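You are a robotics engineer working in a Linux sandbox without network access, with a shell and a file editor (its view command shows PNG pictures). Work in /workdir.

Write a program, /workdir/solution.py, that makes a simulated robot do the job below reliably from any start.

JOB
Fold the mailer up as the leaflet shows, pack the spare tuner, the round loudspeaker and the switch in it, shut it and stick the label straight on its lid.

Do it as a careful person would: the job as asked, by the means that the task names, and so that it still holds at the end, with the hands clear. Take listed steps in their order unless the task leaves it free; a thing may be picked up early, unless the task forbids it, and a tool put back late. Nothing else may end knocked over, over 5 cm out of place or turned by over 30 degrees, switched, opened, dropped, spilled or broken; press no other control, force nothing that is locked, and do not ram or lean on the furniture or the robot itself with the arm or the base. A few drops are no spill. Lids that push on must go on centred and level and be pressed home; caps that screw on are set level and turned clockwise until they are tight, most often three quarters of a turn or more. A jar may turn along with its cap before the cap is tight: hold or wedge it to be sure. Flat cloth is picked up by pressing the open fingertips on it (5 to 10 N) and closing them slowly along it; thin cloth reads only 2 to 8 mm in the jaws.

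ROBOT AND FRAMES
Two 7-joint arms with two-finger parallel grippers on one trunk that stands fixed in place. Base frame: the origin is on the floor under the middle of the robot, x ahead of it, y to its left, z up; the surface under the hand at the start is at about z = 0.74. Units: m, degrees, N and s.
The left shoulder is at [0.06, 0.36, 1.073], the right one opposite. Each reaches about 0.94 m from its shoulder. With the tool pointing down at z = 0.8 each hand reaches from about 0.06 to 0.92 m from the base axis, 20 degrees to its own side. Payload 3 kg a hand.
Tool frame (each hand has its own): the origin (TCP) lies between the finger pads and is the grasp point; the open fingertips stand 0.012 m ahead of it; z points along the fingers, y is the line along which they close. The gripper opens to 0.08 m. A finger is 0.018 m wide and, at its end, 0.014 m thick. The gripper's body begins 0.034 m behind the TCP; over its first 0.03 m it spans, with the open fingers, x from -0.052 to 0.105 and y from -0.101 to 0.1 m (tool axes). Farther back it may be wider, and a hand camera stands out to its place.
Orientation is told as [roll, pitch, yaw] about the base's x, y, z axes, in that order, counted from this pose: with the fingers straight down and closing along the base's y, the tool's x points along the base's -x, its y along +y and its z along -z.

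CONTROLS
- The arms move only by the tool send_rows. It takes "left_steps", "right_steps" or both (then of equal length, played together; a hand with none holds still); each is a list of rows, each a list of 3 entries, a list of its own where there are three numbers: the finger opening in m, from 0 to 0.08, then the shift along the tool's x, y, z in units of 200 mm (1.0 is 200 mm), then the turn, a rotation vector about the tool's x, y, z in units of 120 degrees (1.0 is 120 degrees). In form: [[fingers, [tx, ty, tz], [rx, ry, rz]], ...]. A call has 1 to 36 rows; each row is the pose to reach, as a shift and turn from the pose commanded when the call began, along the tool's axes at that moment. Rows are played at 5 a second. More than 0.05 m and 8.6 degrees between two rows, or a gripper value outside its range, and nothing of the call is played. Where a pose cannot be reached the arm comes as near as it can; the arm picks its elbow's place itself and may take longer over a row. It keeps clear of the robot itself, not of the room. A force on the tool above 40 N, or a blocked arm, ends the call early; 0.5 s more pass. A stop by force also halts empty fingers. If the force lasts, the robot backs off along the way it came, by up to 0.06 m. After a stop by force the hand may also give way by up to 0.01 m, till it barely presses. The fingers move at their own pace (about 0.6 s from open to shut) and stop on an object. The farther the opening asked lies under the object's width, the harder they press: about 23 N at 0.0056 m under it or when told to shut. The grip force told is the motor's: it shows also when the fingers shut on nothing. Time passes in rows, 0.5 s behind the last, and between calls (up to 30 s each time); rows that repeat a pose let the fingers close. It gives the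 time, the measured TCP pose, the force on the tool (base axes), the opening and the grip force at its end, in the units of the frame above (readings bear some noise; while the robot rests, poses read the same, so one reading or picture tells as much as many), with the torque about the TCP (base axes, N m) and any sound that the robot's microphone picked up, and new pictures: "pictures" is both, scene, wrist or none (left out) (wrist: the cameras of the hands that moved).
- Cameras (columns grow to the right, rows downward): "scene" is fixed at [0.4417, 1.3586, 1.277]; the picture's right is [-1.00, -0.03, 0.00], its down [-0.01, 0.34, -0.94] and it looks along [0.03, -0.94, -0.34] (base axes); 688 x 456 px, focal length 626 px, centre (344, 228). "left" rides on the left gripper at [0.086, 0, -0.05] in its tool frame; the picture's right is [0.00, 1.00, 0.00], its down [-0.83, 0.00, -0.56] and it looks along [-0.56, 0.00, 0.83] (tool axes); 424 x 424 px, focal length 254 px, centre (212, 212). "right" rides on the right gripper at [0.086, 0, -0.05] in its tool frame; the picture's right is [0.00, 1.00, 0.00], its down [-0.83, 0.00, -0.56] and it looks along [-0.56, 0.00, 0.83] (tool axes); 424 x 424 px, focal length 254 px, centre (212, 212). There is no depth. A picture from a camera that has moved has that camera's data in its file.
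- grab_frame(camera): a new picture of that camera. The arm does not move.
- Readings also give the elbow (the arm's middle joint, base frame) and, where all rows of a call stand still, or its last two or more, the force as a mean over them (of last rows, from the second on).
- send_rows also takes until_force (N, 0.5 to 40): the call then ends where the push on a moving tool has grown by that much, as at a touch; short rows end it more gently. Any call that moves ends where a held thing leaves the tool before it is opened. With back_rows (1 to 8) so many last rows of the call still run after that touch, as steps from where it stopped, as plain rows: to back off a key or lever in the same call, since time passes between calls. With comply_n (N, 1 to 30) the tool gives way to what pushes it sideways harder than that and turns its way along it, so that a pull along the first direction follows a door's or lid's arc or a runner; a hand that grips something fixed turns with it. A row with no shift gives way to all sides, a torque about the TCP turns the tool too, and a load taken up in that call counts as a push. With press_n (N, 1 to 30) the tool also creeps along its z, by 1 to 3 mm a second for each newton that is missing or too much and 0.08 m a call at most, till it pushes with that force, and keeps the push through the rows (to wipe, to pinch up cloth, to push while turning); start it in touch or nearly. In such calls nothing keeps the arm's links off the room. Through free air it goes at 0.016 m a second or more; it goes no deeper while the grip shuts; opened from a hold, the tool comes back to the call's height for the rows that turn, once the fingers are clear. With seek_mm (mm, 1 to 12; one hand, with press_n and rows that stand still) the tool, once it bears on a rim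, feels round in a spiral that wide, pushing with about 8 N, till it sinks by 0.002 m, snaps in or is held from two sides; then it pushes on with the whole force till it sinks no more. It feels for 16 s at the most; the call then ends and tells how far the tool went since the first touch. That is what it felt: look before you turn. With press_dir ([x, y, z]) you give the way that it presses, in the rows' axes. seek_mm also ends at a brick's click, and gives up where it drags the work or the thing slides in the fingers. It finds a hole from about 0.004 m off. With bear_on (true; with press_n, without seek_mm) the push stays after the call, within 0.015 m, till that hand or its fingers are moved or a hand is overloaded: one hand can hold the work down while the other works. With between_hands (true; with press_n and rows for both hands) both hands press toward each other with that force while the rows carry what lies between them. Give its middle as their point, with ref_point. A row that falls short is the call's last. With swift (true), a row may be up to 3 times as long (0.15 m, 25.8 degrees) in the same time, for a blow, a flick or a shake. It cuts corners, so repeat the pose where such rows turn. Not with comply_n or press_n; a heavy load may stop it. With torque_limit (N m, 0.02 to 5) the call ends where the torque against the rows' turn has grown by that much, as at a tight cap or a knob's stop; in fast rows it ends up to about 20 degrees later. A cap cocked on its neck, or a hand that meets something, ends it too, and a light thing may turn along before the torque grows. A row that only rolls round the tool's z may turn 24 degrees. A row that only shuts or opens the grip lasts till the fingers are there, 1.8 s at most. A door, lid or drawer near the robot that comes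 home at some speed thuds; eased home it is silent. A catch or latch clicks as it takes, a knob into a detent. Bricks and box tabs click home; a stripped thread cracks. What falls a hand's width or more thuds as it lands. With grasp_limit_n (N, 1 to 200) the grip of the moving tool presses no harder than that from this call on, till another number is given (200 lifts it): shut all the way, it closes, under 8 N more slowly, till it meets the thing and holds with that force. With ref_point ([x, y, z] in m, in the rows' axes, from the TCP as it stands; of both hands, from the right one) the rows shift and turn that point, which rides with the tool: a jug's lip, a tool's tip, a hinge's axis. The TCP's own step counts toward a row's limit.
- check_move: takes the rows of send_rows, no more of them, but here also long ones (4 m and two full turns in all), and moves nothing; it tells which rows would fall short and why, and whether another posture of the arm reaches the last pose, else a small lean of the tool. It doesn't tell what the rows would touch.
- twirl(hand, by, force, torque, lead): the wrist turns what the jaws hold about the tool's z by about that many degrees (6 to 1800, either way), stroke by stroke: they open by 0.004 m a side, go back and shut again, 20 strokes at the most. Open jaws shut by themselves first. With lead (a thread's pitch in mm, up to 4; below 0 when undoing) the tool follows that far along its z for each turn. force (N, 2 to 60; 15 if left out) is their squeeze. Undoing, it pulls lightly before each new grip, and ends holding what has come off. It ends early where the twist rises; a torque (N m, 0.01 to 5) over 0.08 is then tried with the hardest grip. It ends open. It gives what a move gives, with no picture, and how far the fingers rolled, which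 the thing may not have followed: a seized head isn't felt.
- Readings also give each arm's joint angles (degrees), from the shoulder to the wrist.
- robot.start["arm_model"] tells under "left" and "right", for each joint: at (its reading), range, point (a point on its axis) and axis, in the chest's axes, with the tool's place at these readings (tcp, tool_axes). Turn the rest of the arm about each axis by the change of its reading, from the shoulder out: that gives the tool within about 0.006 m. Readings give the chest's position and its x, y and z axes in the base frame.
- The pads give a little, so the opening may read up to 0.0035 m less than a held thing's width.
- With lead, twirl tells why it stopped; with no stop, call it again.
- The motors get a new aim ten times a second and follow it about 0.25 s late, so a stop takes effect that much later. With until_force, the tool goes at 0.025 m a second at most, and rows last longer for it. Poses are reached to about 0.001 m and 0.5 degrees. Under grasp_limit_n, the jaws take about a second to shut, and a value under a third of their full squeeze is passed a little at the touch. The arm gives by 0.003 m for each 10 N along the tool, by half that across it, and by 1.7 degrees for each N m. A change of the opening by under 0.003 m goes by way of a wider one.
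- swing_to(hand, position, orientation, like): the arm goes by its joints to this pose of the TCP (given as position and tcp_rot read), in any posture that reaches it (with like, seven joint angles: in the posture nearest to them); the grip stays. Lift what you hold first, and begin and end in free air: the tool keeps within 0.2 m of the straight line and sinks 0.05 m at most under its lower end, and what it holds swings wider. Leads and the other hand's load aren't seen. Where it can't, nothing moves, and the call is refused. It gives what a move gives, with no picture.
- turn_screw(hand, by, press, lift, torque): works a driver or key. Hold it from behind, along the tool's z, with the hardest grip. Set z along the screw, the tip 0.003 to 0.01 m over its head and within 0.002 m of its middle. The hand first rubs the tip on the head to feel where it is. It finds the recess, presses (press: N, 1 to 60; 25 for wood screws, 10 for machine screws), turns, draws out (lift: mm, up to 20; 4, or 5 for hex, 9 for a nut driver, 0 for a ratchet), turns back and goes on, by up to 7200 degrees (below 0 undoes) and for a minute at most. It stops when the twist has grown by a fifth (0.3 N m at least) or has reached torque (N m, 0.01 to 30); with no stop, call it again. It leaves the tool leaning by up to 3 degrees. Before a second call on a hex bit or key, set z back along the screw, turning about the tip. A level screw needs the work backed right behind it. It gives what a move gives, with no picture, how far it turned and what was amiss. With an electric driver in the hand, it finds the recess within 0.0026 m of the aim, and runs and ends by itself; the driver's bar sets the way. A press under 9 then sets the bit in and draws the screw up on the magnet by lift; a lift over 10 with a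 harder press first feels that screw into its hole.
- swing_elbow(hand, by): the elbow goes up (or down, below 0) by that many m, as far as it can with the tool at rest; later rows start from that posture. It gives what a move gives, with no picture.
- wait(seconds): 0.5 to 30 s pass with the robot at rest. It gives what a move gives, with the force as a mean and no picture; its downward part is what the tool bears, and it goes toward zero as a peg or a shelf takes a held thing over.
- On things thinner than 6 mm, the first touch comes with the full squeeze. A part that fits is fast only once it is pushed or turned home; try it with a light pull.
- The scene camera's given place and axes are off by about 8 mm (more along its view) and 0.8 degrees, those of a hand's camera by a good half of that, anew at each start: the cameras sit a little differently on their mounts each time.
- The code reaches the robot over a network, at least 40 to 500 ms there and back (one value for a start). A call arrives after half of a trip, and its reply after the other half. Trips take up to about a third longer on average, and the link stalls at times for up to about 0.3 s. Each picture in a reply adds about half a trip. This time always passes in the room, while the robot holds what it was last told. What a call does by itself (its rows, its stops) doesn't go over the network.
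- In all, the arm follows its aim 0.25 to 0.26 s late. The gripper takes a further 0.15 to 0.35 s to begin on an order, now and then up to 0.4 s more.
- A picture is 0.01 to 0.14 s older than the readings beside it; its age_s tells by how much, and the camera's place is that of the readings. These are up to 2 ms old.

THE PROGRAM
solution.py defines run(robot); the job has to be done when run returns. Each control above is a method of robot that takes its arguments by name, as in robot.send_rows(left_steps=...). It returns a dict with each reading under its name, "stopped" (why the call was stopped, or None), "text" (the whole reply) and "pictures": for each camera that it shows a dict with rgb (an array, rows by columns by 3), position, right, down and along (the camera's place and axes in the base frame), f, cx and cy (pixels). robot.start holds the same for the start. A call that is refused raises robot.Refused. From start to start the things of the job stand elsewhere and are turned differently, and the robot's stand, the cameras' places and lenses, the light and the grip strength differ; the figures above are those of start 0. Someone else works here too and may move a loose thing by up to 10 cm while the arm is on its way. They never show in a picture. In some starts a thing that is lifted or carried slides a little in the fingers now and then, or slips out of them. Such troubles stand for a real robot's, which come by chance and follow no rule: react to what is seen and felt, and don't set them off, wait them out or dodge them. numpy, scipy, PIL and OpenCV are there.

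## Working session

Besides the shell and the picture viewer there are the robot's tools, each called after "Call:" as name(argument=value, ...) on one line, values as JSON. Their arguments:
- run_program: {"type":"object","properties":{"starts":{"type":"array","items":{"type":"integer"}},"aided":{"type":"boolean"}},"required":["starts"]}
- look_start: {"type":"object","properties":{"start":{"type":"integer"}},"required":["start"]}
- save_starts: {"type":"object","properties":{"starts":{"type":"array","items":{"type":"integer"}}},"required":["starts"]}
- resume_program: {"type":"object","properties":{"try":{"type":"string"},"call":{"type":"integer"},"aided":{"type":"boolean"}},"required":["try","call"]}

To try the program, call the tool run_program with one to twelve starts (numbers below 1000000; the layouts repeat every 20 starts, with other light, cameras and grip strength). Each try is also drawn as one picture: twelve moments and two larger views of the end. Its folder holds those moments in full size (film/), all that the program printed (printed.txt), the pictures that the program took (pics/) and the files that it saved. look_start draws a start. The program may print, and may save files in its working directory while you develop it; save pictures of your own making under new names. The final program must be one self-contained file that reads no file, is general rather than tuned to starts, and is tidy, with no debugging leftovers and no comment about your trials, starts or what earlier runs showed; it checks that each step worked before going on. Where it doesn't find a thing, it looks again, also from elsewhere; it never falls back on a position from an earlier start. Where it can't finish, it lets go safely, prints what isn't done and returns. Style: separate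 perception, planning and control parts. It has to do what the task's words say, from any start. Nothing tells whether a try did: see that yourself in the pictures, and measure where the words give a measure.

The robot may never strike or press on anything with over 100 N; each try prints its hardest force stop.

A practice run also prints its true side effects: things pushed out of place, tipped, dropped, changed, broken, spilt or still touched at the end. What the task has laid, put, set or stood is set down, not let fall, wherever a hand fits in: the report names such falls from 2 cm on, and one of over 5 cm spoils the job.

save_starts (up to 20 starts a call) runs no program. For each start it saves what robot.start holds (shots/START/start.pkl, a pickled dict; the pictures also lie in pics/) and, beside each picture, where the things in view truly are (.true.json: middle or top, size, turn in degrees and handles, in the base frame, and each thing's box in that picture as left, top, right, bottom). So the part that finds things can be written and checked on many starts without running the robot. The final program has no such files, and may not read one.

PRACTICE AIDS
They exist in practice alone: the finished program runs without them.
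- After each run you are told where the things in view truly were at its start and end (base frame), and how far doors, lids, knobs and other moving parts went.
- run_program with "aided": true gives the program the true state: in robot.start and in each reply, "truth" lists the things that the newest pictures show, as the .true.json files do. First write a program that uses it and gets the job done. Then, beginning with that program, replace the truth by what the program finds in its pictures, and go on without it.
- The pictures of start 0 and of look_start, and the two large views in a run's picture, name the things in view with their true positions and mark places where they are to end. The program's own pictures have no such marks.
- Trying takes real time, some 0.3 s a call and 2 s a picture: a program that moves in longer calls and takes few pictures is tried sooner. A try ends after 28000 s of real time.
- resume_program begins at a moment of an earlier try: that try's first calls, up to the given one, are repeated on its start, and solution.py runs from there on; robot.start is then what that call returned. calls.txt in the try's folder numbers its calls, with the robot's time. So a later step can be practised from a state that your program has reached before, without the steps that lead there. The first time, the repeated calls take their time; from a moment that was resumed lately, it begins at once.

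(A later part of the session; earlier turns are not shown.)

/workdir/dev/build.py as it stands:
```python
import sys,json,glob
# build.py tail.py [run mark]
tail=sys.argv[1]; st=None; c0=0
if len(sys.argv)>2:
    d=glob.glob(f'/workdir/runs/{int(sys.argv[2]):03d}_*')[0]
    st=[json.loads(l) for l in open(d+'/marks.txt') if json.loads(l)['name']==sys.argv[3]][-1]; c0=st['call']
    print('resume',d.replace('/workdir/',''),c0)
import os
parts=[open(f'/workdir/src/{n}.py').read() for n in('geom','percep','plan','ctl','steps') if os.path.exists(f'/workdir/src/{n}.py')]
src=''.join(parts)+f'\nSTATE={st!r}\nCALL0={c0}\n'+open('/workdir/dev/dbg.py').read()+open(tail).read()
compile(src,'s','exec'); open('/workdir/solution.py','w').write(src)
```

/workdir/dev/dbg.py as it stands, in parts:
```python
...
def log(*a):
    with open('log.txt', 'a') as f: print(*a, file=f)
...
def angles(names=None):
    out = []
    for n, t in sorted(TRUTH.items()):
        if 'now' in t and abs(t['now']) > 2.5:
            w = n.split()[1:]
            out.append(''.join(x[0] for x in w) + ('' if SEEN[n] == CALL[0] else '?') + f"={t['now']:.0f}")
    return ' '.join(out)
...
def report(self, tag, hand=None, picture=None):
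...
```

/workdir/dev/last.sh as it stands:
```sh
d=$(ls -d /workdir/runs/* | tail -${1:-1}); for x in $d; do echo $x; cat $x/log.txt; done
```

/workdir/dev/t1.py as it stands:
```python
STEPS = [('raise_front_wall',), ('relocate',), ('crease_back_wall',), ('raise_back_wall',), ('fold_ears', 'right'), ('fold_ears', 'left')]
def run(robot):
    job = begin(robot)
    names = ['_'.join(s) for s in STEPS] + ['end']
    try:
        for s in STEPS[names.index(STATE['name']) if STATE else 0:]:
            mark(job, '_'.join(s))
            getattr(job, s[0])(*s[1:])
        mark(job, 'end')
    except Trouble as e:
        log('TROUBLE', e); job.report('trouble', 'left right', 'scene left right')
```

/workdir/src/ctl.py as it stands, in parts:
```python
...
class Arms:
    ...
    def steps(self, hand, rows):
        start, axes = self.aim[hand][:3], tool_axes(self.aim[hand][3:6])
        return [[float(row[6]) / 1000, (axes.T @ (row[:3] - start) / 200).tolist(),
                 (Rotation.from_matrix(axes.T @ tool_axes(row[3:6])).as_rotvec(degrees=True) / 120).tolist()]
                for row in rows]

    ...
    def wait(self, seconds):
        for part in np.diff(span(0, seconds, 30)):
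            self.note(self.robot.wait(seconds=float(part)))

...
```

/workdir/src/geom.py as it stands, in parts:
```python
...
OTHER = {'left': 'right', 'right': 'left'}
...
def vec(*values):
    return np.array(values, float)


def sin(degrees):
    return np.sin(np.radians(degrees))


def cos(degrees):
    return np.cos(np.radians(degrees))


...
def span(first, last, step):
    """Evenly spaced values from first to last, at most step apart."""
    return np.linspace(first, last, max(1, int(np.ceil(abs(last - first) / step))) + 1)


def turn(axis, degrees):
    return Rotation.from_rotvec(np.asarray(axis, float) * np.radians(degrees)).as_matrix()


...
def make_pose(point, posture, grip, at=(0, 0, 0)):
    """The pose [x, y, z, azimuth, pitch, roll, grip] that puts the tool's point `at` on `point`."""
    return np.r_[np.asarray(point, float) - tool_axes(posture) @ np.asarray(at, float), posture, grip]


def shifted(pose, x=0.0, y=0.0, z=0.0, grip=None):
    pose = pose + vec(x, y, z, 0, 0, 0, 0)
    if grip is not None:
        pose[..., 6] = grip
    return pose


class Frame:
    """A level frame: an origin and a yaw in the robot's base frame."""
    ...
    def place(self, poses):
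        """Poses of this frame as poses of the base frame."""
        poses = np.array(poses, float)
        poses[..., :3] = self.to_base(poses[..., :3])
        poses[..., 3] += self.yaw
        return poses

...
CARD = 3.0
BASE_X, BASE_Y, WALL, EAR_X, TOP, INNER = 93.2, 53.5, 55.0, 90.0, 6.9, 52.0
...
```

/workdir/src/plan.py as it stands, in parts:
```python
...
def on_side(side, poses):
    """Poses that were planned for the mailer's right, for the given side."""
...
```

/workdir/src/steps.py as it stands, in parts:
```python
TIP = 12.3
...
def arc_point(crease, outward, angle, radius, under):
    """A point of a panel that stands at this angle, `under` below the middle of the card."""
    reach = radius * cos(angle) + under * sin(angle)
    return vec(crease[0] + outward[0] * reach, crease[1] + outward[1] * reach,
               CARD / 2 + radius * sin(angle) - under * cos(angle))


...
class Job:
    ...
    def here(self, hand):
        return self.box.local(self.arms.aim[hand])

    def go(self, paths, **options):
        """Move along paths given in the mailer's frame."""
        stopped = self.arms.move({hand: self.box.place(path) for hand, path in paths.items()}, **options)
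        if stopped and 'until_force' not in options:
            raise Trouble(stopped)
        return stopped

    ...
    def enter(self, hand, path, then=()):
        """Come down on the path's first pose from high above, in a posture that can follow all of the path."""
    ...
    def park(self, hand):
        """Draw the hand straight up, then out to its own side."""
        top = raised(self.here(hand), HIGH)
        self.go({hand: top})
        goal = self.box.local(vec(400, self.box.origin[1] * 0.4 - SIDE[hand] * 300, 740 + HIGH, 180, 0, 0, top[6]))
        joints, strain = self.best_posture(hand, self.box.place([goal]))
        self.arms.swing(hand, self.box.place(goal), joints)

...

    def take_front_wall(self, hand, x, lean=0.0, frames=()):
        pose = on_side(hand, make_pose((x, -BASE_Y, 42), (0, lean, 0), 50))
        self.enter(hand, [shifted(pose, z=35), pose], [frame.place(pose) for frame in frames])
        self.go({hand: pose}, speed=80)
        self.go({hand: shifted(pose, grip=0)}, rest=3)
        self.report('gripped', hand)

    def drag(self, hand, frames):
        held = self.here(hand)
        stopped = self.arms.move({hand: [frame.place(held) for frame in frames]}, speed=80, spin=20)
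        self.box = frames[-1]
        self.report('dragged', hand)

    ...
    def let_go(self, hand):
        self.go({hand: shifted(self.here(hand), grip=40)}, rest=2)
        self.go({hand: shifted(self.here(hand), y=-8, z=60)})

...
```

```bash
cd /workdir; sh dev/last.sh
```

```text
/workdir/runs/030_start16
== fold_ears_right call 52
   posture left [-56.  55. 109. 145. -54.  57.  -1.] strain 0.5 [0.  0.  0.  0.  0.1 0.  0.3 0. ]
[59] gripped l:[-71.5 -53.2  41.4] F[ 0.  -0.1 -0.1] g2.9 | d(-0.2,-0.1,-0.1) z0 t0 bw=77 fw=90
[60] dragged l:[-70.6 -52.   42.9] F[ 0.7 -0.9  0.5] g2.9 | d(0.8,1.9,-0.2) z0 t1 bw=77 fw=89
   posture right [ 20. -20.   6. 147.   2.  53.  24.] strain 0.6 [0.1 0.  0.4 0.  0.  0.1 0.  0. ]
[66] at front r:[174.7 -73.1  32.4] F[ 0.2 -0.   0.4] g80.1 | d(0.2,0.8,0.0) z0 t0 bw=76 fw=90
[67] 45 r:[171.3 -39.1  31.7] F[ 1.1 -1.2  1.3] g79.6 l:[-71.6 -51.9  41.1] F[-0.7  2.2  2.6] g3.2 | d(-2.6,4.6,2.3) z-0 t0 bw=76 fw=90 rfe=44
[68] 90 r:[146.9 -19.8  32.7] F[ 1.4 -0.3  1.5] g79.6 l:[-71.7 -52.5  41.2] F[-1.7  0.9  3. ] g2.8 | d(-1.2,2.2,0.9) z-0 t0 bw=76 fw=90 rfe=110
[69] 130 r:[123.7 -16.5  32. ] F[0.5 0.4 0.1] g79.7 l:[-71.4 -52.9  41.2] F[-1.7  0.   3.3] g2.8 | d(-0.0,0.8,-0.0) z-0 t0 bw=76 fw=90 rfe=137
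[70] 160 r:[106.6 -29.6  32.1] F[-0.5  0.2 -0.1] g79.8 l:[-71.2 -53.   41.2] F[-0.8 -0.3  3.2] g2.8 | d(0.2,0.5,-0.1) z-0 t0 bw=76 fw=90 rfe=163
[73] held r:[106.7 -29.6  32. ] F[-0.1  0.6  0.2] g79.8 | d(0.2,0.5,-0.2) z0 t0 bw=76 fw=90 rfe=163
[75] back r:[180.4 -29.9  31.8] F[-0.7 -0.2  0.1] g79.8 | d(-0.0,0.8,-0.0) z0 t0 bw=76 fw=90 rfe=97
   posture right [-67.  27.  83. 127. -18.  33. -33.] strain 2.2 [0.1 0.1 0.2 0.1 0.1 1.4 0.2 0. ]
[80] at back r:[155.9 124.5  31.2] F[ 0.2  0.2 -0.4] g79.8 | d(0.1,0.7,-0.1) z0 t0 bw=75 fw=90 rfe?=97
[81] 45 r:[166.8  55.4  33.9] F[1.1 0.1 0.7] g79.7 l:[-71.4 -53.   41.2] F[-0.9 -0.1  3.2] g2.8 | d(0.0,0.6,-0.1) z-0 t0 bw=92 fw=90 rbe=49 rfe?=97
[82] 90 r:[146.1  18.3  37.5] F[ 1.2 -0.2  1.1] g79.7 l:[-71.3 -53.   41.2] F[-1.1 -0.5  3.2] g2.8 | d(-0.1,0.9,0.0) z-0 t0 bw=90 fw=90 rbe=95 rfe?=97
[83] 130 r:[123.5  21.7  38.9] F[ 1.1 -0.3  0.7] g79.7 l:[-71.2 -52.9  41.2] F[-0.7  0.2  3.1] g2.8 | d(-0.4,1.5,0.3) z0 t0 bw=83 fw=90 rbe=130 rfe?=97
[84] 160 r:[104.8  38.2  40.1] F[ 0.5 -0.5  0.3] g79.8 l:[-71.2 -52.8  41.2] F[-0.2  0.2  3. ] g2.8 | d(-0.4,1.7,0.3) z0 t0 bw=71 fw=90 rbe=161 rfe?=97
[87] held r:[104.9  38.2  40.2] F[ 0.3 -0.4  0. ] g79.8 | d(-0.4,1.5,0.3) z0 t0 bw=71 fw=90 rbe=161 rfe=97
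[89] back r:[181.3  30.1  34.4] F[-0.6  0.2  0. ] g79.9 | d(0.2,0.8,-0.0) z0 t0 bw=71 fw=90 rbe=96 rfe?=97
[92] ears | d(0.2,1.0,-0.0) z-0 t0 bw?=71 fw=83 rbe=96 rfe=97
== fold_ears_left call 92
   posture right [ 11. -12.  21. 140.  24.  45. -74.] strain 0.2 [0.1 0.  0.  0.  0.  0.1 0.1 0. ]
[99] gripped r:[ 73.3 -54.2  43.4] F[ 0.1  0.2 -0.1] g2.8 | d(0.9,-0.3,-0.2) z0 t0 bw=71 fw=90 rbe=96 rfe=94
[100] dragged r:[ 71.2 -53.1  43.2] F[-0.4 -1.2  5.7] g2.8 | d(-1.1,0.7,-0.2) z0 t0 bw=71 fw=90 rbe=96 rfe=94
   posture left [  8. -10.  30. 135.   6.  53.  35.] strain 0.6 [0.  0.  0.4 0.  0.  0.1 0.1 0. ]
[106] at front l:[-176.   -75.9   31.1] F[-0.3  0.   1.1] g80.1 | d(-1.0,0.9,-0.3) z0 t0 bw=71 fw=90 rbe=96 rfe=94
[107] 45 l:[-171.8  -38.6   32.5] F[-1.3 -1.2  1.2] g79.7 r:[ 71.5 -51.9  42.9] F[-0.9  0.6 10.3] g2.9 | d(1.1,4.3,-2.3) z-0 t0 bw?=71 fw=90 lfe=46 rbe=96 rfe=94
[108] 90 l:[-146.1  -19.8   32.4] F[-1.5  0.2  1.1] g79.8 r:[ 71.9 -52.3  42.9] F[ 0.1 -0.3 10.7] g2.7 | d(-0.1,2.3,-0.9) z0 t0 bw?=71 fw=90 lfe=116 rbe=96 rfe=94
[109] 130 l:[-122.2  -17.3   33.7] F[-0.5  0.5  0.5] g79.6 r:[ 71.8 -52.7  42.7] F[ 0.8 -1.  10.5] g2.7 | d(-0.8,1.0,-0.0) z0 t0 bw?=71 fw=90 lfe=139 rbe=96 rfe=94
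[110] 160 l:[-105.8  -29.    32.6] F[-0.2  0.9  0.3] g79.7 r:[ 71.6 -52.8  42.7] F[-0.1 -1.2 10.7] g2.7 | d(-1.0,0.9,-0.0) z0 t0 bw?=71 fw=90 lfe=163 rbe=96 rfe=94
[113] held l:[-105.9  -28.9   32.5] F[-0.1  0.6  0.2] g79.7 | d(-1.0,1.1,-0.0) z0 t0 bw?=71 fw=90 lfe=163 rbe=96 rfe=94
[115] back l:[-182.6  -30.9   31.6] F[-0.1 -0.6  0.9] g79.7 | d(-0.9,1.4,-0.2) z0 t0 bw?=71 fw=90 lfe=97 rbe=96 rfe=94
   posture left [-47.  39.  78. 117. -41.  38.  -7.] strain 1.0 [0.1 0.1 0.2 0.  0.2 0.1 0.2 0. ]
[120] at back l:[-156.7  124.7   32.1] F[-2.6  0.4  0.8] g79.6 | d(-1.0,1.4,-0.2) z-0 t0 bw?=71 fw=90 lfe?=97 rbe=96 rfe=94
[121] 45 l:[-167.3   57.5   33.5] F[-1.1 -0.1  1. ] g79.6 r:[ 71.6 -52.7  42.5] F[-0.3 -0.7 10.1] g2.7 | d(-0.9,1.2,-0.2) z-0 t0 bw?=71 fw=90 lbe=49 lfe=97 rbe=96 rfe=94
[122] 90 l:[-147.6   17.4   37.5] F[-0.7  0.   0.5] g80.0 r:[ 71.6 -52.7  42.5] F[-0.1 -0.7 10.1] g2.7 | d(-0.7,1.3,-0.3) z-0 t0 bw?=71 fw=90 lbe=93 lfe=97 rbe=96 rfe=94
[123] 130 l:[-123.2   20.9   40.2] F[-1.   0.1  0.3] g79.4 r:[ 71.7 -52.6  42.4] F[ 0.1 -0.8  9.6] g2.7 | d(-0.6,1.7,-0.4) z-0 t0 bw?=71 fw=90 lbe=131 lfe=97 rbe=96 rfe=94
[124] 160 l:[-104.9   36.    40.2] F[-0.3 -0.4  0.4] g80.1 r:[ 71.7 -52.6  42.4] F[-0.2 -0.4  9.9] g2.7 | d(-0.5,1.7,-0.4) z-0 t0 bw?=71 fw=90 lbe=159 lfe=97 rbe=96 rfe=94
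[127] held l:[-105.    36.1   40.2] F[-0.2 -0.5  0.3] g80.1 | d(-0.6,1.7,-0.4) z0 t0 bw?=71 fw=90 lbe=158 lfe=97 rbe=96 rfe=94
[129] back l:[-180.8   31.2   34.4] F[-0.3  1.1 -0.1] g80.1 | d(-0.7,1.3,-0.3) z0 t0 bw?=71 fw=90 lbe=94 lfe=97 rbe=96 rfe=94
[132] ears | d(-0.7,1.3,-0.1) z-0 t0 bw?=71 fw=83 lbe=94 lfe=97 rbe=96 rfe?=94
== end call 132
```

```bash
cd /workdir; cat >> src/plan.py <<'EOF'


def rolled(pose, angle):
    """A pose whose camera side faces right, rolled with the box about the right crease."""
    crease = vec(BASE_X, 0, CARD / 2)
    return np.r_[crease + turn((0, 1, 0), angle) @ (pose[:3] - crease), pose[3], pose[4] + angle, pose[5:]]


def flap_pose(angle, gap=0.0):
    """The shut fingers stand behind the rim of the right flap, the flap being at this angle."""
    rim = arc_point((BASE_X, 0), (1, 0), angle, 114, CARD / 2)
    return make_pose(rim, (-90, 0, 0), 0, (0, 14 + gap, TIP - 11))


def roll_pose(angle, grip):
    """The inner finger has pushed the right inner wall over by this angle; the outer one stands outside."""
    crease = vec(BASE_X - TOP * sin(angle / 2), 0, CARD / 2 + WALL + TOP * cos(angle / 2))
    along, outside = vec(-sin(angle), 0, cos(angle)), vec(cos(angle), 0, sin(angle))
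    point = crease + 42 * along + outside * CARD / 2
    return make_pose(point, (-90, 0, 0), grip, (0, grip / 2 + np.interp(angle, (80, 100), (13, 1)), TIP))
EOF
python - <<'EOF'
s=open('src/steps.py').read()
s=s.replace("""    def take_front_wall(self, hand, x, lean=0.0, frames=()):
        pose = on_side(hand, make_pose((x, -BASE_Y, 42), (0, lean, 0), 50))
        self.enter(hand, [shifted(pose, z=35), pose], [frame.place(pose) for frame in frames])
""","""    def take_front_wall(self, hand, x, lean=0.0, frames=(), then=()):
        pose = on_side(hand, make_pose((x, -BASE_Y, 42), (0, lean, 0), 44))
        self.enter(hand, [shifted(pose, z=35), pose], [*[frame.place(pose) for frame in frames], *then])
""")
s+='''
    def crease_side(self, side):
        self.park(OTHER[side])
        frames = [Frame((505, -30 if side == 'right' else -120, 740), -90)]
        held = make_pose((62, -BASE_Y, 42), (0, -14, 0), 0)
        path = on_side(side, [shifted(rolled(held, angle), z=1) for angle in span(0, 52, 6)])
        self.take_front_wall(side, 62, -14, frames, frames[-1].place(path))
        self.drag(side, frames)
        for part in (path[:4], path[4:7], path[7:]):
            self.go({side: part}, speed=60, spin=20, rest=2)
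            self.report('rolled', side, 'scene')
            log(self.arms.reading[side + '_moment'])
        self.arms.wait(10)
        self.go({side: [*path[::-1], on_side(side, held)]}, speed=60, spin=20, rest=2)
        self.report('level', side, 'scene')
        self.angles[side + ' outer wall'] = 24
        self.let_go(side)

    def roll_side(self, side):
        anchor = OTHER[side]
        self.park(side)
        self.take_front_wall(anchor, 72 if side == 'right' else 62, 24)
        self.go({anchor: shifted(self.here(anchor), z=-3)}, speed=10)
        rise = on_side(side, [flap_pose(angle) for angle in span(18, 90, 8)])
        start = on_side(side, flap_pose(18, 12))
        self.enter(side, [start, *rise, on_side(side, roll_pose(120, 50))])
        self.report('at flap', side, side)
        self.go({side: rise[:4]}, speed=40, rest=2)
        self.report('42', side + ' ' + anchor)
        self.go({side: rise[4:]}, speed=60, rest=2)
        self.report('90', side + ' ' + anchor, 'scene')
        for stage in (((10, 12), (25, 30), (40, 45)), ((55, 60), (70, 70), (85, 70)), ((95, 70), (105, 66), (112, 50)),
                      ((125, 44), (140, 36)), ((150, 30), (160, 24)), ((170, 17), (180, 10))):
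            self.go({side: on_side(side, [roll_pose(*step) for step in stage])}, speed=40, rest=3)
            self.report(stage[-1], side + ' ' + anchor, side)
        self.go({side: shifted(self.here(side), grip=0)}, rest=4)
        self.report('shut', side + ' ' + anchor, 'scene')
        for _ in range(3):
            self.go({side: shifted(self.here(side), z=-2)}, speed=10, rest=3)
            self.report('down', side + ' ' + anchor)
        self.go({side: shifted(self.here(side), grip=40)}, rest=3)
        self.report('open', side + ' ' + anchor, side)
'''
open('src/steps.py','w').write(s)
EOF
sed -i "s/('fold_ears', 'left')\]/('fold_ears', 'left'), ('crease_side', 'right'), ('roll_side', 'right')]/" dev/t1.py
cat > dev/mk.py <<'EOF'
import sys,glob,json
# rename the 'end' mark of a run
d=glob.glob(f'/workdir/runs/{int(sys.argv[1]):03d}_*')[0]+'/marks.txt'
L=[json.loads(l) for l in open(d)]; L.append(dict(L[-1],name=sys.argv[2])); open(d,'w').write(''.join(json.dumps(l)+'\n' for l in L))
EOF
python dev/mk.py 30 crease_side_right; python dev/build.py dev/t1.py 30 crease_side_right; python dev/dry.py
```

```text
resume runs/030_start16 132
== crease_side_right
   posture right [ 54. -14. -24. 139. -20.  63. -49.] strain 0.8 [0.  0.1 0.  0.  0.  0.4 0.1 0.1]
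[-0.02, 0.0, -0.01]
[-0.02, 0.0, -0.01]
[-0.02, 0.0, -0.01]
== roll_side_right
   posture left [ -1. -11.  35. 139.  40.  42. -84.] strain 0.2 [0.  0.1 0.  0.  0.  0.  0.1 0. ]
   posture right [  7. -12.   6. 140.   2.  53.  12.] strain 0.9 [0.  0.  0.8 0.  0.  0.1 0.  0. ]
roll_side:self.go({side: on_side(side, [roll_pose(*step) for {'hands R:palm': 22}
roll_side:self.go({side: on_side(side, [roll_pose(*step) for {'hands L:xbox': 20}
roll_side:self.go({side: on_side(side, [roll_pose(*step) for {'hands R:palm2': 21}
roll_side:self.go({side: on_side(side, [roll_pose(*step) for {'hands R:palm2': 26}
roll_side:self.go({side: shifted(self.here(side), z=-2)}, sp {'r right back ear/xbox': 3}
roll_side:self.go({side: shifted(self.here(side), grip=40)}, {'r right back ear/xbox': 3}
== end
```

```bash
cd /workdir; ls; wc -l src/*.py dev/*.py; cat src/geom.py
```

```text
dev
pics
runs
shots
solution.py
src
start0
view
  106 src/ctl.py
  143 src/geom.py
  129 src/plan.py
  274 src/steps.py
   11 dev/build.py
   56 dev/clear.py
   65 dev/dbg.py
   45 dev/dry.py
   19 dev/hinges.py
  116 dev/lib.py
   24 dev/maps.py
    3 dev/matplotlib_free.py
    4 dev/mk.py
   14 dev/mont.py
   22 dev/rect.py
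   11 dev/summ.py
   11 dev/t1.py
   23 dev/t2.py
   33 dev/x0.py
   23 dev/x1.py
   54 dev/x2.py
   36 dev/x3.py
   47 dev/x4.py
   35 dev/x5.py
   14 dev/x6.py
   20 dev/x7.py
   19 dev/x8.py
 1357 total
import cv2
import numpy as np
from scipy import ndimage, optimize
from scipy.spatial.transform import Rotation

HANDS = ('left', 'right')
SIDE = {'left': -1, 'right': 1}
OTHER = {'left': 'right', 'right': 'left'}
SHOULDER = {'left': (60.0, 360.0), 'right': (60.0, -360.0)}
FLIP = np.diag([1.0, -1.0, -1.0])


def vec(*values):
    return np.array(values, float)


def sin(degrees):
    return np.sin(np.radians(degrees))


def cos(degrees):
    return np.cos(np.radians(degrees))


def bearing(v):
    return np.degrees(np.arctan2(v[1], v[0]))


def wrap(angle, middle=0.0, period=360.0):
    """The angle, shifted by whole periods to lie nearest to middle."""
    return (angle - middle + period / 2) % period - period / 2 + middle


def span(first, last, step):
    """Evenly spaced values from first to last, at most step apart."""
    return np.linspace(first, last, max(1, int(np.ceil(abs(last - first) / step))) + 1)


def turn(axis, degrees):
    return Rotation.from_rotvec(np.asarray(axis, float) * np.radians(degrees)).as_matrix()


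def yaw_matrix(degrees):
    return turn((0, 0, 1), degrees)


def tool_axes(posture):
    """Tool axes for (azimuth of the camera's side, pitch towards that side, roll)."""
    return Rotation.from_euler('ZYX', posture, degrees=True).as_matrix() @ FLIP


def make_pose(point, posture, grip, at=(0, 0, 0)):
    """The pose [x, y, z, azimuth, pitch, roll, grip] that puts the tool's point `at` on `point`."""
    return np.r_[np.asarray(point, float) - tool_axes(posture) @ np.asarray(at, float), posture, grip]


def shifted(pose, x=0.0, y=0.0, z=0.0, grip=None):
    pose = pose + vec(x, y, z, 0, 0, 0, 0)
    if grip is not None:
        pose[..., 6] = grip
    return pose


class Frame:
    """A level frame: an origin and a yaw in the robot's base frame."""

    def __init__(self, origin, yaw):
        self.origin, self.yaw = np.array(origin, float), float(yaw)
        self.axes = yaw_matrix(yaw)

    def to_base(self, points):
        return np.asarray(points, float) @ self.axes.T + self.origin

    def to_local(self, points):
        return (np.asarray(points, float) - self.origin) @ self.axes

    def place(self, poses):
        """Poses of this frame as poses of the base frame."""
        poses = np.array(poses, float)
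        poses[..., :3] = self.to_base(poses[..., :3])
        poses[..., 3] += self.yaw
        return poses

    def local(self, pose):
        return np.r_[self.to_local(pose[:3]), pose[3] - self.yaw, pose[4:]]


# The blank lies in its own frame: origin under the middle of the base, y towards the lid.
CARD = 3.0
BASE_X, BASE_Y, WALL, EAR_X, TOP, INNER = 93.2, 53.5, 55.0, 90.0, 6.9, 52.0
LID_Y, TUCK_Y, TUCK, WING_X = 108.5, 212.0, 48.0, 82.0


def mirrored(half):
    return half + [(-x, y) for x, y in reversed(half)]


def panel_table():
    """Per panel: its parent, a point of its crease, the way it extends, and its flat outline."""
    ear = [(90, 55.3), (134.5, 55.3), (138, 59), (138, 89), (114, 104.5), (90, 106)]
    panels = {
        'base': (None, (0, 0), (0, 1), mirrored([(93.2, -53.5), (93.2, 53.5)])),
        'front wall': ('base', (0, -53.5), (0, -1),
                       mirrored([(0, -97), (8, -100), (11, -108), (90, -108), (90, -53.5)])),
        'back wall': ('base', (0, 53.5), (0, 1), mirrored([(90, 53.5), (90, 108.5)])),
        'lid': ('back wall', (0, 108.5), (0, 1), mirrored([(82, 108.5), (82, 212)])),
        'tuck flap': ('lid', (0, 212), (0, 1),
                      mirrored([(77.5, 212), (77.5, 238), (74.5, 249), (66.5, 257), (55.5, 260)])),
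    }
    for name, s in SIDE.items():
        side = {
            'front ear': ('front wall', 90, [(x, -y) for x, y in ear]),
            'back ear': ('back wall', 90, ear),
            'outer wall': ('base', 93.2, [(93.2, -54), (148.2, -54), (148.2, 54), (93.2, 54)]),
            'wall top': (name + ' outer wall', 148.2, [(148.2, -54), (155.1, -54), (155.1, 54), (148.2, 54)]),
            'inner wall': (name + ' wall top', 155.1,
                           [(155.1, -50), (207, -47.5), (207, -37), (210, -36), (210, -19), (207, -18),
                            (207, 18), (210, 19), (210, 36), (207, 37), (207, 47.5), (155.1, 50)]),
            'lid wing': ('lid', 82, [(82, 112), (90, 113), (97, 116), (104, 122), (112, 131),
                                     (126, 154), (126, 189), (82, 205)]),
        }
        for part, (parent, crease, outline) in side.items():
            panels[f'{name} {part}'] = (parent, (s * crease, 0), (s, 0), [(s * x, y) for x, y in outline])
    return panels


PANELS = panel_table()


def panel_motion(name, angles):
    """Rotation and shift that take a panel from the flat blank to where these crease angles put it."""
    parent, crease, outward, _ = PANELS[name]
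    if parent is None:
        return np.eye(3), np.zeros(3)
    rotation, shift = panel_motion(parent, angles)
    own = turn((outward[1], -outward[0], 0), angles.get(name, 0.0))
    pivot = vec(*crease, CARD / 2)
    return rotation @ own, shift + rotation @ (pivot - own @ pivot)


def panel_points(name, angles, flat):
    rotation, shift = panel_motion(name, angles)
    return np.asarray(flat, float) @ rotation.T + shift
```

```bash
cd /workdir; cat src/plan.py src/ctl.py
```

```text
class ArmModel:
    """An arm's kinematics in the base frame, from the model that the robot tells at the start."""

    def __init__(self, start, hand):
        model, chest = start['arm_model'][hand], np.array(start['chest axes']).T
        origin = np.array(start['chest position'])
        self.hand = hand
        self.at, self.limits = np.array(model['at']), np.array(model['range'])
        self.points = 1000 * (np.array(model['point']) @ chest.T + origin)
        self.axes = np.array(model['axis']) @ chest.T
        self.tcp = 1000 * (chest @ model['tcp'] + origin)
        self.tool = chest @ np.array(model['tool_axes']).T

    def forward(self, joints):
        """For rows of joint angles: the joints' points with the TCP behind them, their axes, the tool's axes."""
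        count = len(joints)
        rotation, shift, points, axes = np.tile(np.eye(3), (count, 1, 1)), np.zeros((count, 3)), [], []
        for k, (point, axis) in enumerate(zip(self.points, self.axes)):
            own = Rotation.from_rotvec(np.outer(np.radians(joints[:, k] - self.at[k]), axis)).as_matrix()
            points.append(rotation @ point + shift)
            axes.append(rotation @ axis)
            rotation = rotation @ own
            shift = points[-1] - rotation @ point
        return np.stack(points + [rotation @ self.tcp + shift], 1), np.stack(axes, 1), rotation @ self.tool

    def approach(self, joints, pose, rounds):
        """Move by the least joint motion towards a pose, as the robot does; also gives points, Jacobians, misfits."""
        for _ in range(rounds):
            points, axes, tool = self.forward(joints)
            jacobian = np.concatenate([np.cross(axes, points[:, 7:] - points[:, :7]) / 1000, axes], 2)
            error = np.c_[(pose[:3] - points[:, 7]) / 1000,
                          Rotation.from_matrix(tool_axes(pose[3:6]) @ tool.transpose(0, 2, 1)).as_rotvec()]
            square = jacobian.transpose(0, 2, 1) @ jacobian + 1e-4 * np.eye(6)
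            step = np.degrees(jacobian @ np.linalg.solve(square, error[..., None]))[..., 0]
            joints = joints + step / np.maximum(1, np.abs(step).max(1, keepdims=True) / 30)
        return joints, points, jacobian, np.linalg.norm(error, axis=1)

    def strain(self, joints, points, jacobian, misfit, other, wall_y):
        """How near each posture is to joint limits, singular poses, the other arm and the wall on the right."""
        margin = np.minimum(joints - self.limits[:, 0], self.limits[:, 1] - joints).min(1)
        weakest = np.linalg.svd(jacobian, compute_uv=False)[:, -1]
        apart = np.linalg.norm(outline_points(points)[:, :, None] - other, axis=3).min((1, 2))
        return np.c_[np.exp(np.minimum(9, (9 - margin) / 5)), np.exp((0.05 - weakest) / 0.025),
                     np.exp((150 - apart) / 30), np.exp((wall_y + 130 - points[:, 2:7, 1].min(1)) / 20),
                     np.exp((1130 - points[:, 3, 2]) / 40), np.exp((170 + SIDE[self.hand] * points[:, 3, 1]) / 40),
                     np.abs(joints[:, 2]) / 400, 200 * misfit]

    def best_posture(self, poses, other, wall_y):
        """The joint angles at the first pose from which the arm follows all the poses most easily, and that strain."""
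        random = np.random.default_rng(0)
        heading = SIDE[self.hand] * bearing(poses[0][:2] - self.points[0, :2])
        swivel = random.uniform(-50, 90, 90)
        seeds = np.c_[heading - swivel, random.uniform(-10, 45, 90), swivel, np.full(90, 130),
                      random.uniform(-140, 140, 90), random.uniform(-15, 80, 90), random.uniform(-200, 110, 90)]
        joints = start = wrap(self.approach(seeds, poses[0], 25)[0], self.limits.mean(1))
        worst = 0
        for pose in poses:
            state = self.approach(joints, pose, 3)
            joints, worst = state[0], np.maximum(worst, self.strain(*state, other, wall_y))
        best = worst.sum(1).argmin()
        self.worst = worst[best]
        return start[best], worst[best].sum()


def outline_points(points):
    """Points along the forearm, the wrist and the hand."""
    return np.concatenate([np.linspace(points[:, a], points[:, b], 4, axis=1) for a, b in ((3, 4), (4, 6), (6, 7))], 1)


def dense(poses, step=35.0, angle=12.0):
    """The path with poses put in between, each azimuth reached the short way round."""
    out = [np.array(poses[0], float)]
    for pose in poses[1:]:
        pose = np.r_[pose[:3], wrap(pose[3], out[-1][3]), pose[4:]]
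        change = pose - out[-1]
        count = int(np.ceil(max(np.linalg.norm(change[:3]) / step, np.linalg.norm(change[3:6]) / angle, 1e-6)))
        out.extend(np.linspace(out[-1], pose, count + 1)[1:])
    return np.array(out)


def raised(pose, height):
    return np.r_[pose[:2], max(pose[2], height), pose[3:]]


def on_side(side, poses):
    """Poses that were planned for the mailer's right, for the given side."""
    poses = np.array(poses, float)
    if side == 'left':
        poses[..., [0, 5]] *= -1
        poses[..., 3] = 180 - poses[..., 3]
    return poses


def ear_pose(wall, angle, gap=0.0):
    """One finger of the open hand stands behind the right ear of a wall, the ear being at this angle."""
    way = -1 if wall == 'front' else 1
    along, push = vec(cos(angle), -way * sin(angle)), vec(-sin(angle), -way * cos(angle))
    if wall == 'front':
        hinge, posture, height = vec(EAR_X, -BASE_Y), (-90, 0, 0), 26
    else:
        hinge = vec(EAR_X, BASE_Y + np.interp(angle, (0, 40, 90, 160), (6, 0, 0, 8)))
        posture = [np.interp(angle, (0, 20, 80, 160), values)
                   for values in ((-32, -45, -90, -85), (24, 22, 18, 24), (0, 0, 0, 6))]
        height = np.interp(angle, (0, 90), (26, 30))
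    radius = np.interp(angle, (0, 45, 90, 135), (39, 35, 34, 37))
    middle = hinge + radius * along - (gap + CARD / 2 + np.abs(push) @ (8.0, 8.6)) * push
    return make_pose((*middle, height), posture, 80, (0, 47, 6))


def rolled(pose, angle):
    """A pose whose camera side faces right, rolled with the box about the right crease."""
    crease = vec(BASE_X, 0, CARD / 2)
    return np.r_[crease + turn((0, 1, 0), angle) @ (pose[:3] - crease), pose[3], pose[4] + angle, pose[5:]]


def flap_pose(angle, gap=0.0):
    """The shut fingers stand behind the rim of the right flap, the flap being at this angle."""
    rim = arc_point((BASE_X, 0), (1, 0), angle, 114, CARD / 2)
    return make_pose(rim, (-90, 0, 0), 0, (0, 14 + gap, TIP - 11))


def roll_pose(angle, grip):
    """The inner finger has pushed the right inner wall over by this angle; the outer one stands outside."""
    crease = vec(BASE_X - TOP * sin(angle / 2), 0, CARD / 2 + WALL + TOP * cos(angle / 2))
    along, outside = vec(-sin(angle), 0, cos(angle)), vec(cos(angle), 0, sin(angle))
    point = crease + 42 * along + outside * CARD / 2
    return make_pose(point, (-90, 0, 0), grip, (0, grip / 2 + np.interp(angle, (80, 100), (13, 1)), TIP))


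class Trouble(Exception):
    """A step didn't go as it should."""


def wrist_middle(hand, point):
    """The azimuth in the middle of what the wrist can turn to, with the tool at this point."""
    return bearing(np.asarray(point[:2]) - SHOULDER[hand]) + (225.0 if hand == 'right' else 135.0)


class Arms:
    """Drives both arms along paths of poses in the base frame and keeps track of their aims."""

    def __init__(self, robot):
        self.robot = robot
        self.reading = robot.start
        self.aim = {}
        for hand in HANDS:
            self.aim[hand] = self.pose(hand)

    def note(self, reply):
        if 'left_position' in reply:
            self.reading = reply
        return reply

    def pose(self, hand):
        """The measured pose."""
        point = vec(*self.reading[hand + '_position']) * 1000
        level = Rotation.from_euler('xyz', self.reading[hand + '_tcp_rot'], degrees=True)
        posture = (level * Rotation.from_euler('z', 180, degrees=True)).as_euler('ZYX', degrees=True)
        known = hand in self.aim
        posture[0] = wrap(posture[0], self.aim[hand][3] if known else wrist_middle(hand, point))
        return np.r_[point, posture, self.aim[hand][6] if known else min(80.0, self.opening(hand))]

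    def opening(self, hand):
        return self.reading[hand + '_gripper_width'] * 1000

    def force(self, hand):
        return vec(*self.reading.get(hand + '_mean force', self.reading[hand + '_ft_force']))

    def rows(self, paths, speed, spin):
        """Each hand's poses at five a second; the hands pass their waypoints together."""
        now = {hand: self.aim[hand] for hand in paths}
        rows = {hand: [] for hand in paths}
        for k in range(max(len(path) for path in paths.values())):
            goal, count = {}, 1
            for hand, path in paths.items():
                goal[hand] = path[min(k, len(path) - 1)].copy()
                goal[hand][3] = wrap(goal[hand][3], now[hand][3])
                step = goal[hand] - now[hand]
                seconds = max(np.linalg.norm(step[:3]) / speed, np.linalg.norm(step[3:6]) / spin)
                count = max(count, int(np.ceil(5 * seconds - 1e-6)))
            for hand in paths:
                part = np.linspace(now[hand], goal[hand], count + 1)[1:]
                part[:, 6] = goal[hand][6]
                rows[hand].extend(part)
            now = goal
        return rows

    def steps(self, hand, rows):
        start, axes = self.aim[hand][:3], tool_axes(self.aim[hand][3:6])
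        return [[float(row[6]) / 1000, (axes.T @ (row[:3] - start) / 200).tolist(),
                 (Rotation.from_matrix(axes.T @ tool_axes(row[3:6])).as_rotvec(degrees=True) / 120).tolist()]
                for row in rows]

    def move(self, paths, speed=200.0, spin=35.0, rest=0, **options):
        """Play the hands' paths together; tell why the move was stopped, or None."""
        paths = {hand: np.atleast_2d(np.array(path, float)) for hand, path in paths.items()}
        rows = {hand: part + part[-1:] * rest for hand, part in self.rows(paths, speed, spin).items()}
        total, done = len(next(iter(rows.values()))), 0
        while done < total:
            count = min(36, total - done)
            while any(np.abs(part[done + count - 1] - self.aim[hand])[3:6].sum() > 160 for hand, part in rows.items()):
                count -= 1
            steps = {hand + '_steps': self.steps(hand, part[done:done + count]) for hand, part in rows.items()}
            reply = self.note(self.robot.send_rows(**steps, **options))
            done += count
            for hand, part in rows.items():
                self.aim[hand] = part[done - 1].copy()
            stopped = reply['stopped'] or next((key for key in reply if 'out of reach' in key), None)
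            if stopped:
                for hand in rows:
                    self.aim[hand] = self.pose(hand)
                return stopped
        return None

    def wait(self, seconds):
        for part in np.diff(span(0, seconds, 30)):
            self.note(self.robot.wait(seconds=float(part)))

    def look(self, camera):
        return self.note(self.robot.grab_frame(camera=camera))['pictures'][camera]

    def joints(self, hand):
        return np.array(self.reading[hand + '_joint angles'])

    def swing(self, hand, pose, joints):
        """Go by the joints to a pose, in the posture nearest to these angles."""
        level = Rotation.from_euler('ZYX', pose[3:6], degrees=True) * Rotation.from_euler('z', 180, degrees=True)
        reply = self.note(self.robot.swing_to(hand=hand, position=(pose[:3] / 1000).tolist(), like=joints.tolist(),
                                              orientation=level.as_euler('xyz', degrees=True).tolist()))
        self.aim[hand] = np.r_[pose[:6], self.aim[hand][6]]
        if reply['stopped']:
            self.aim[hand] = self.pose(hand)
        return reply['stopped']
```

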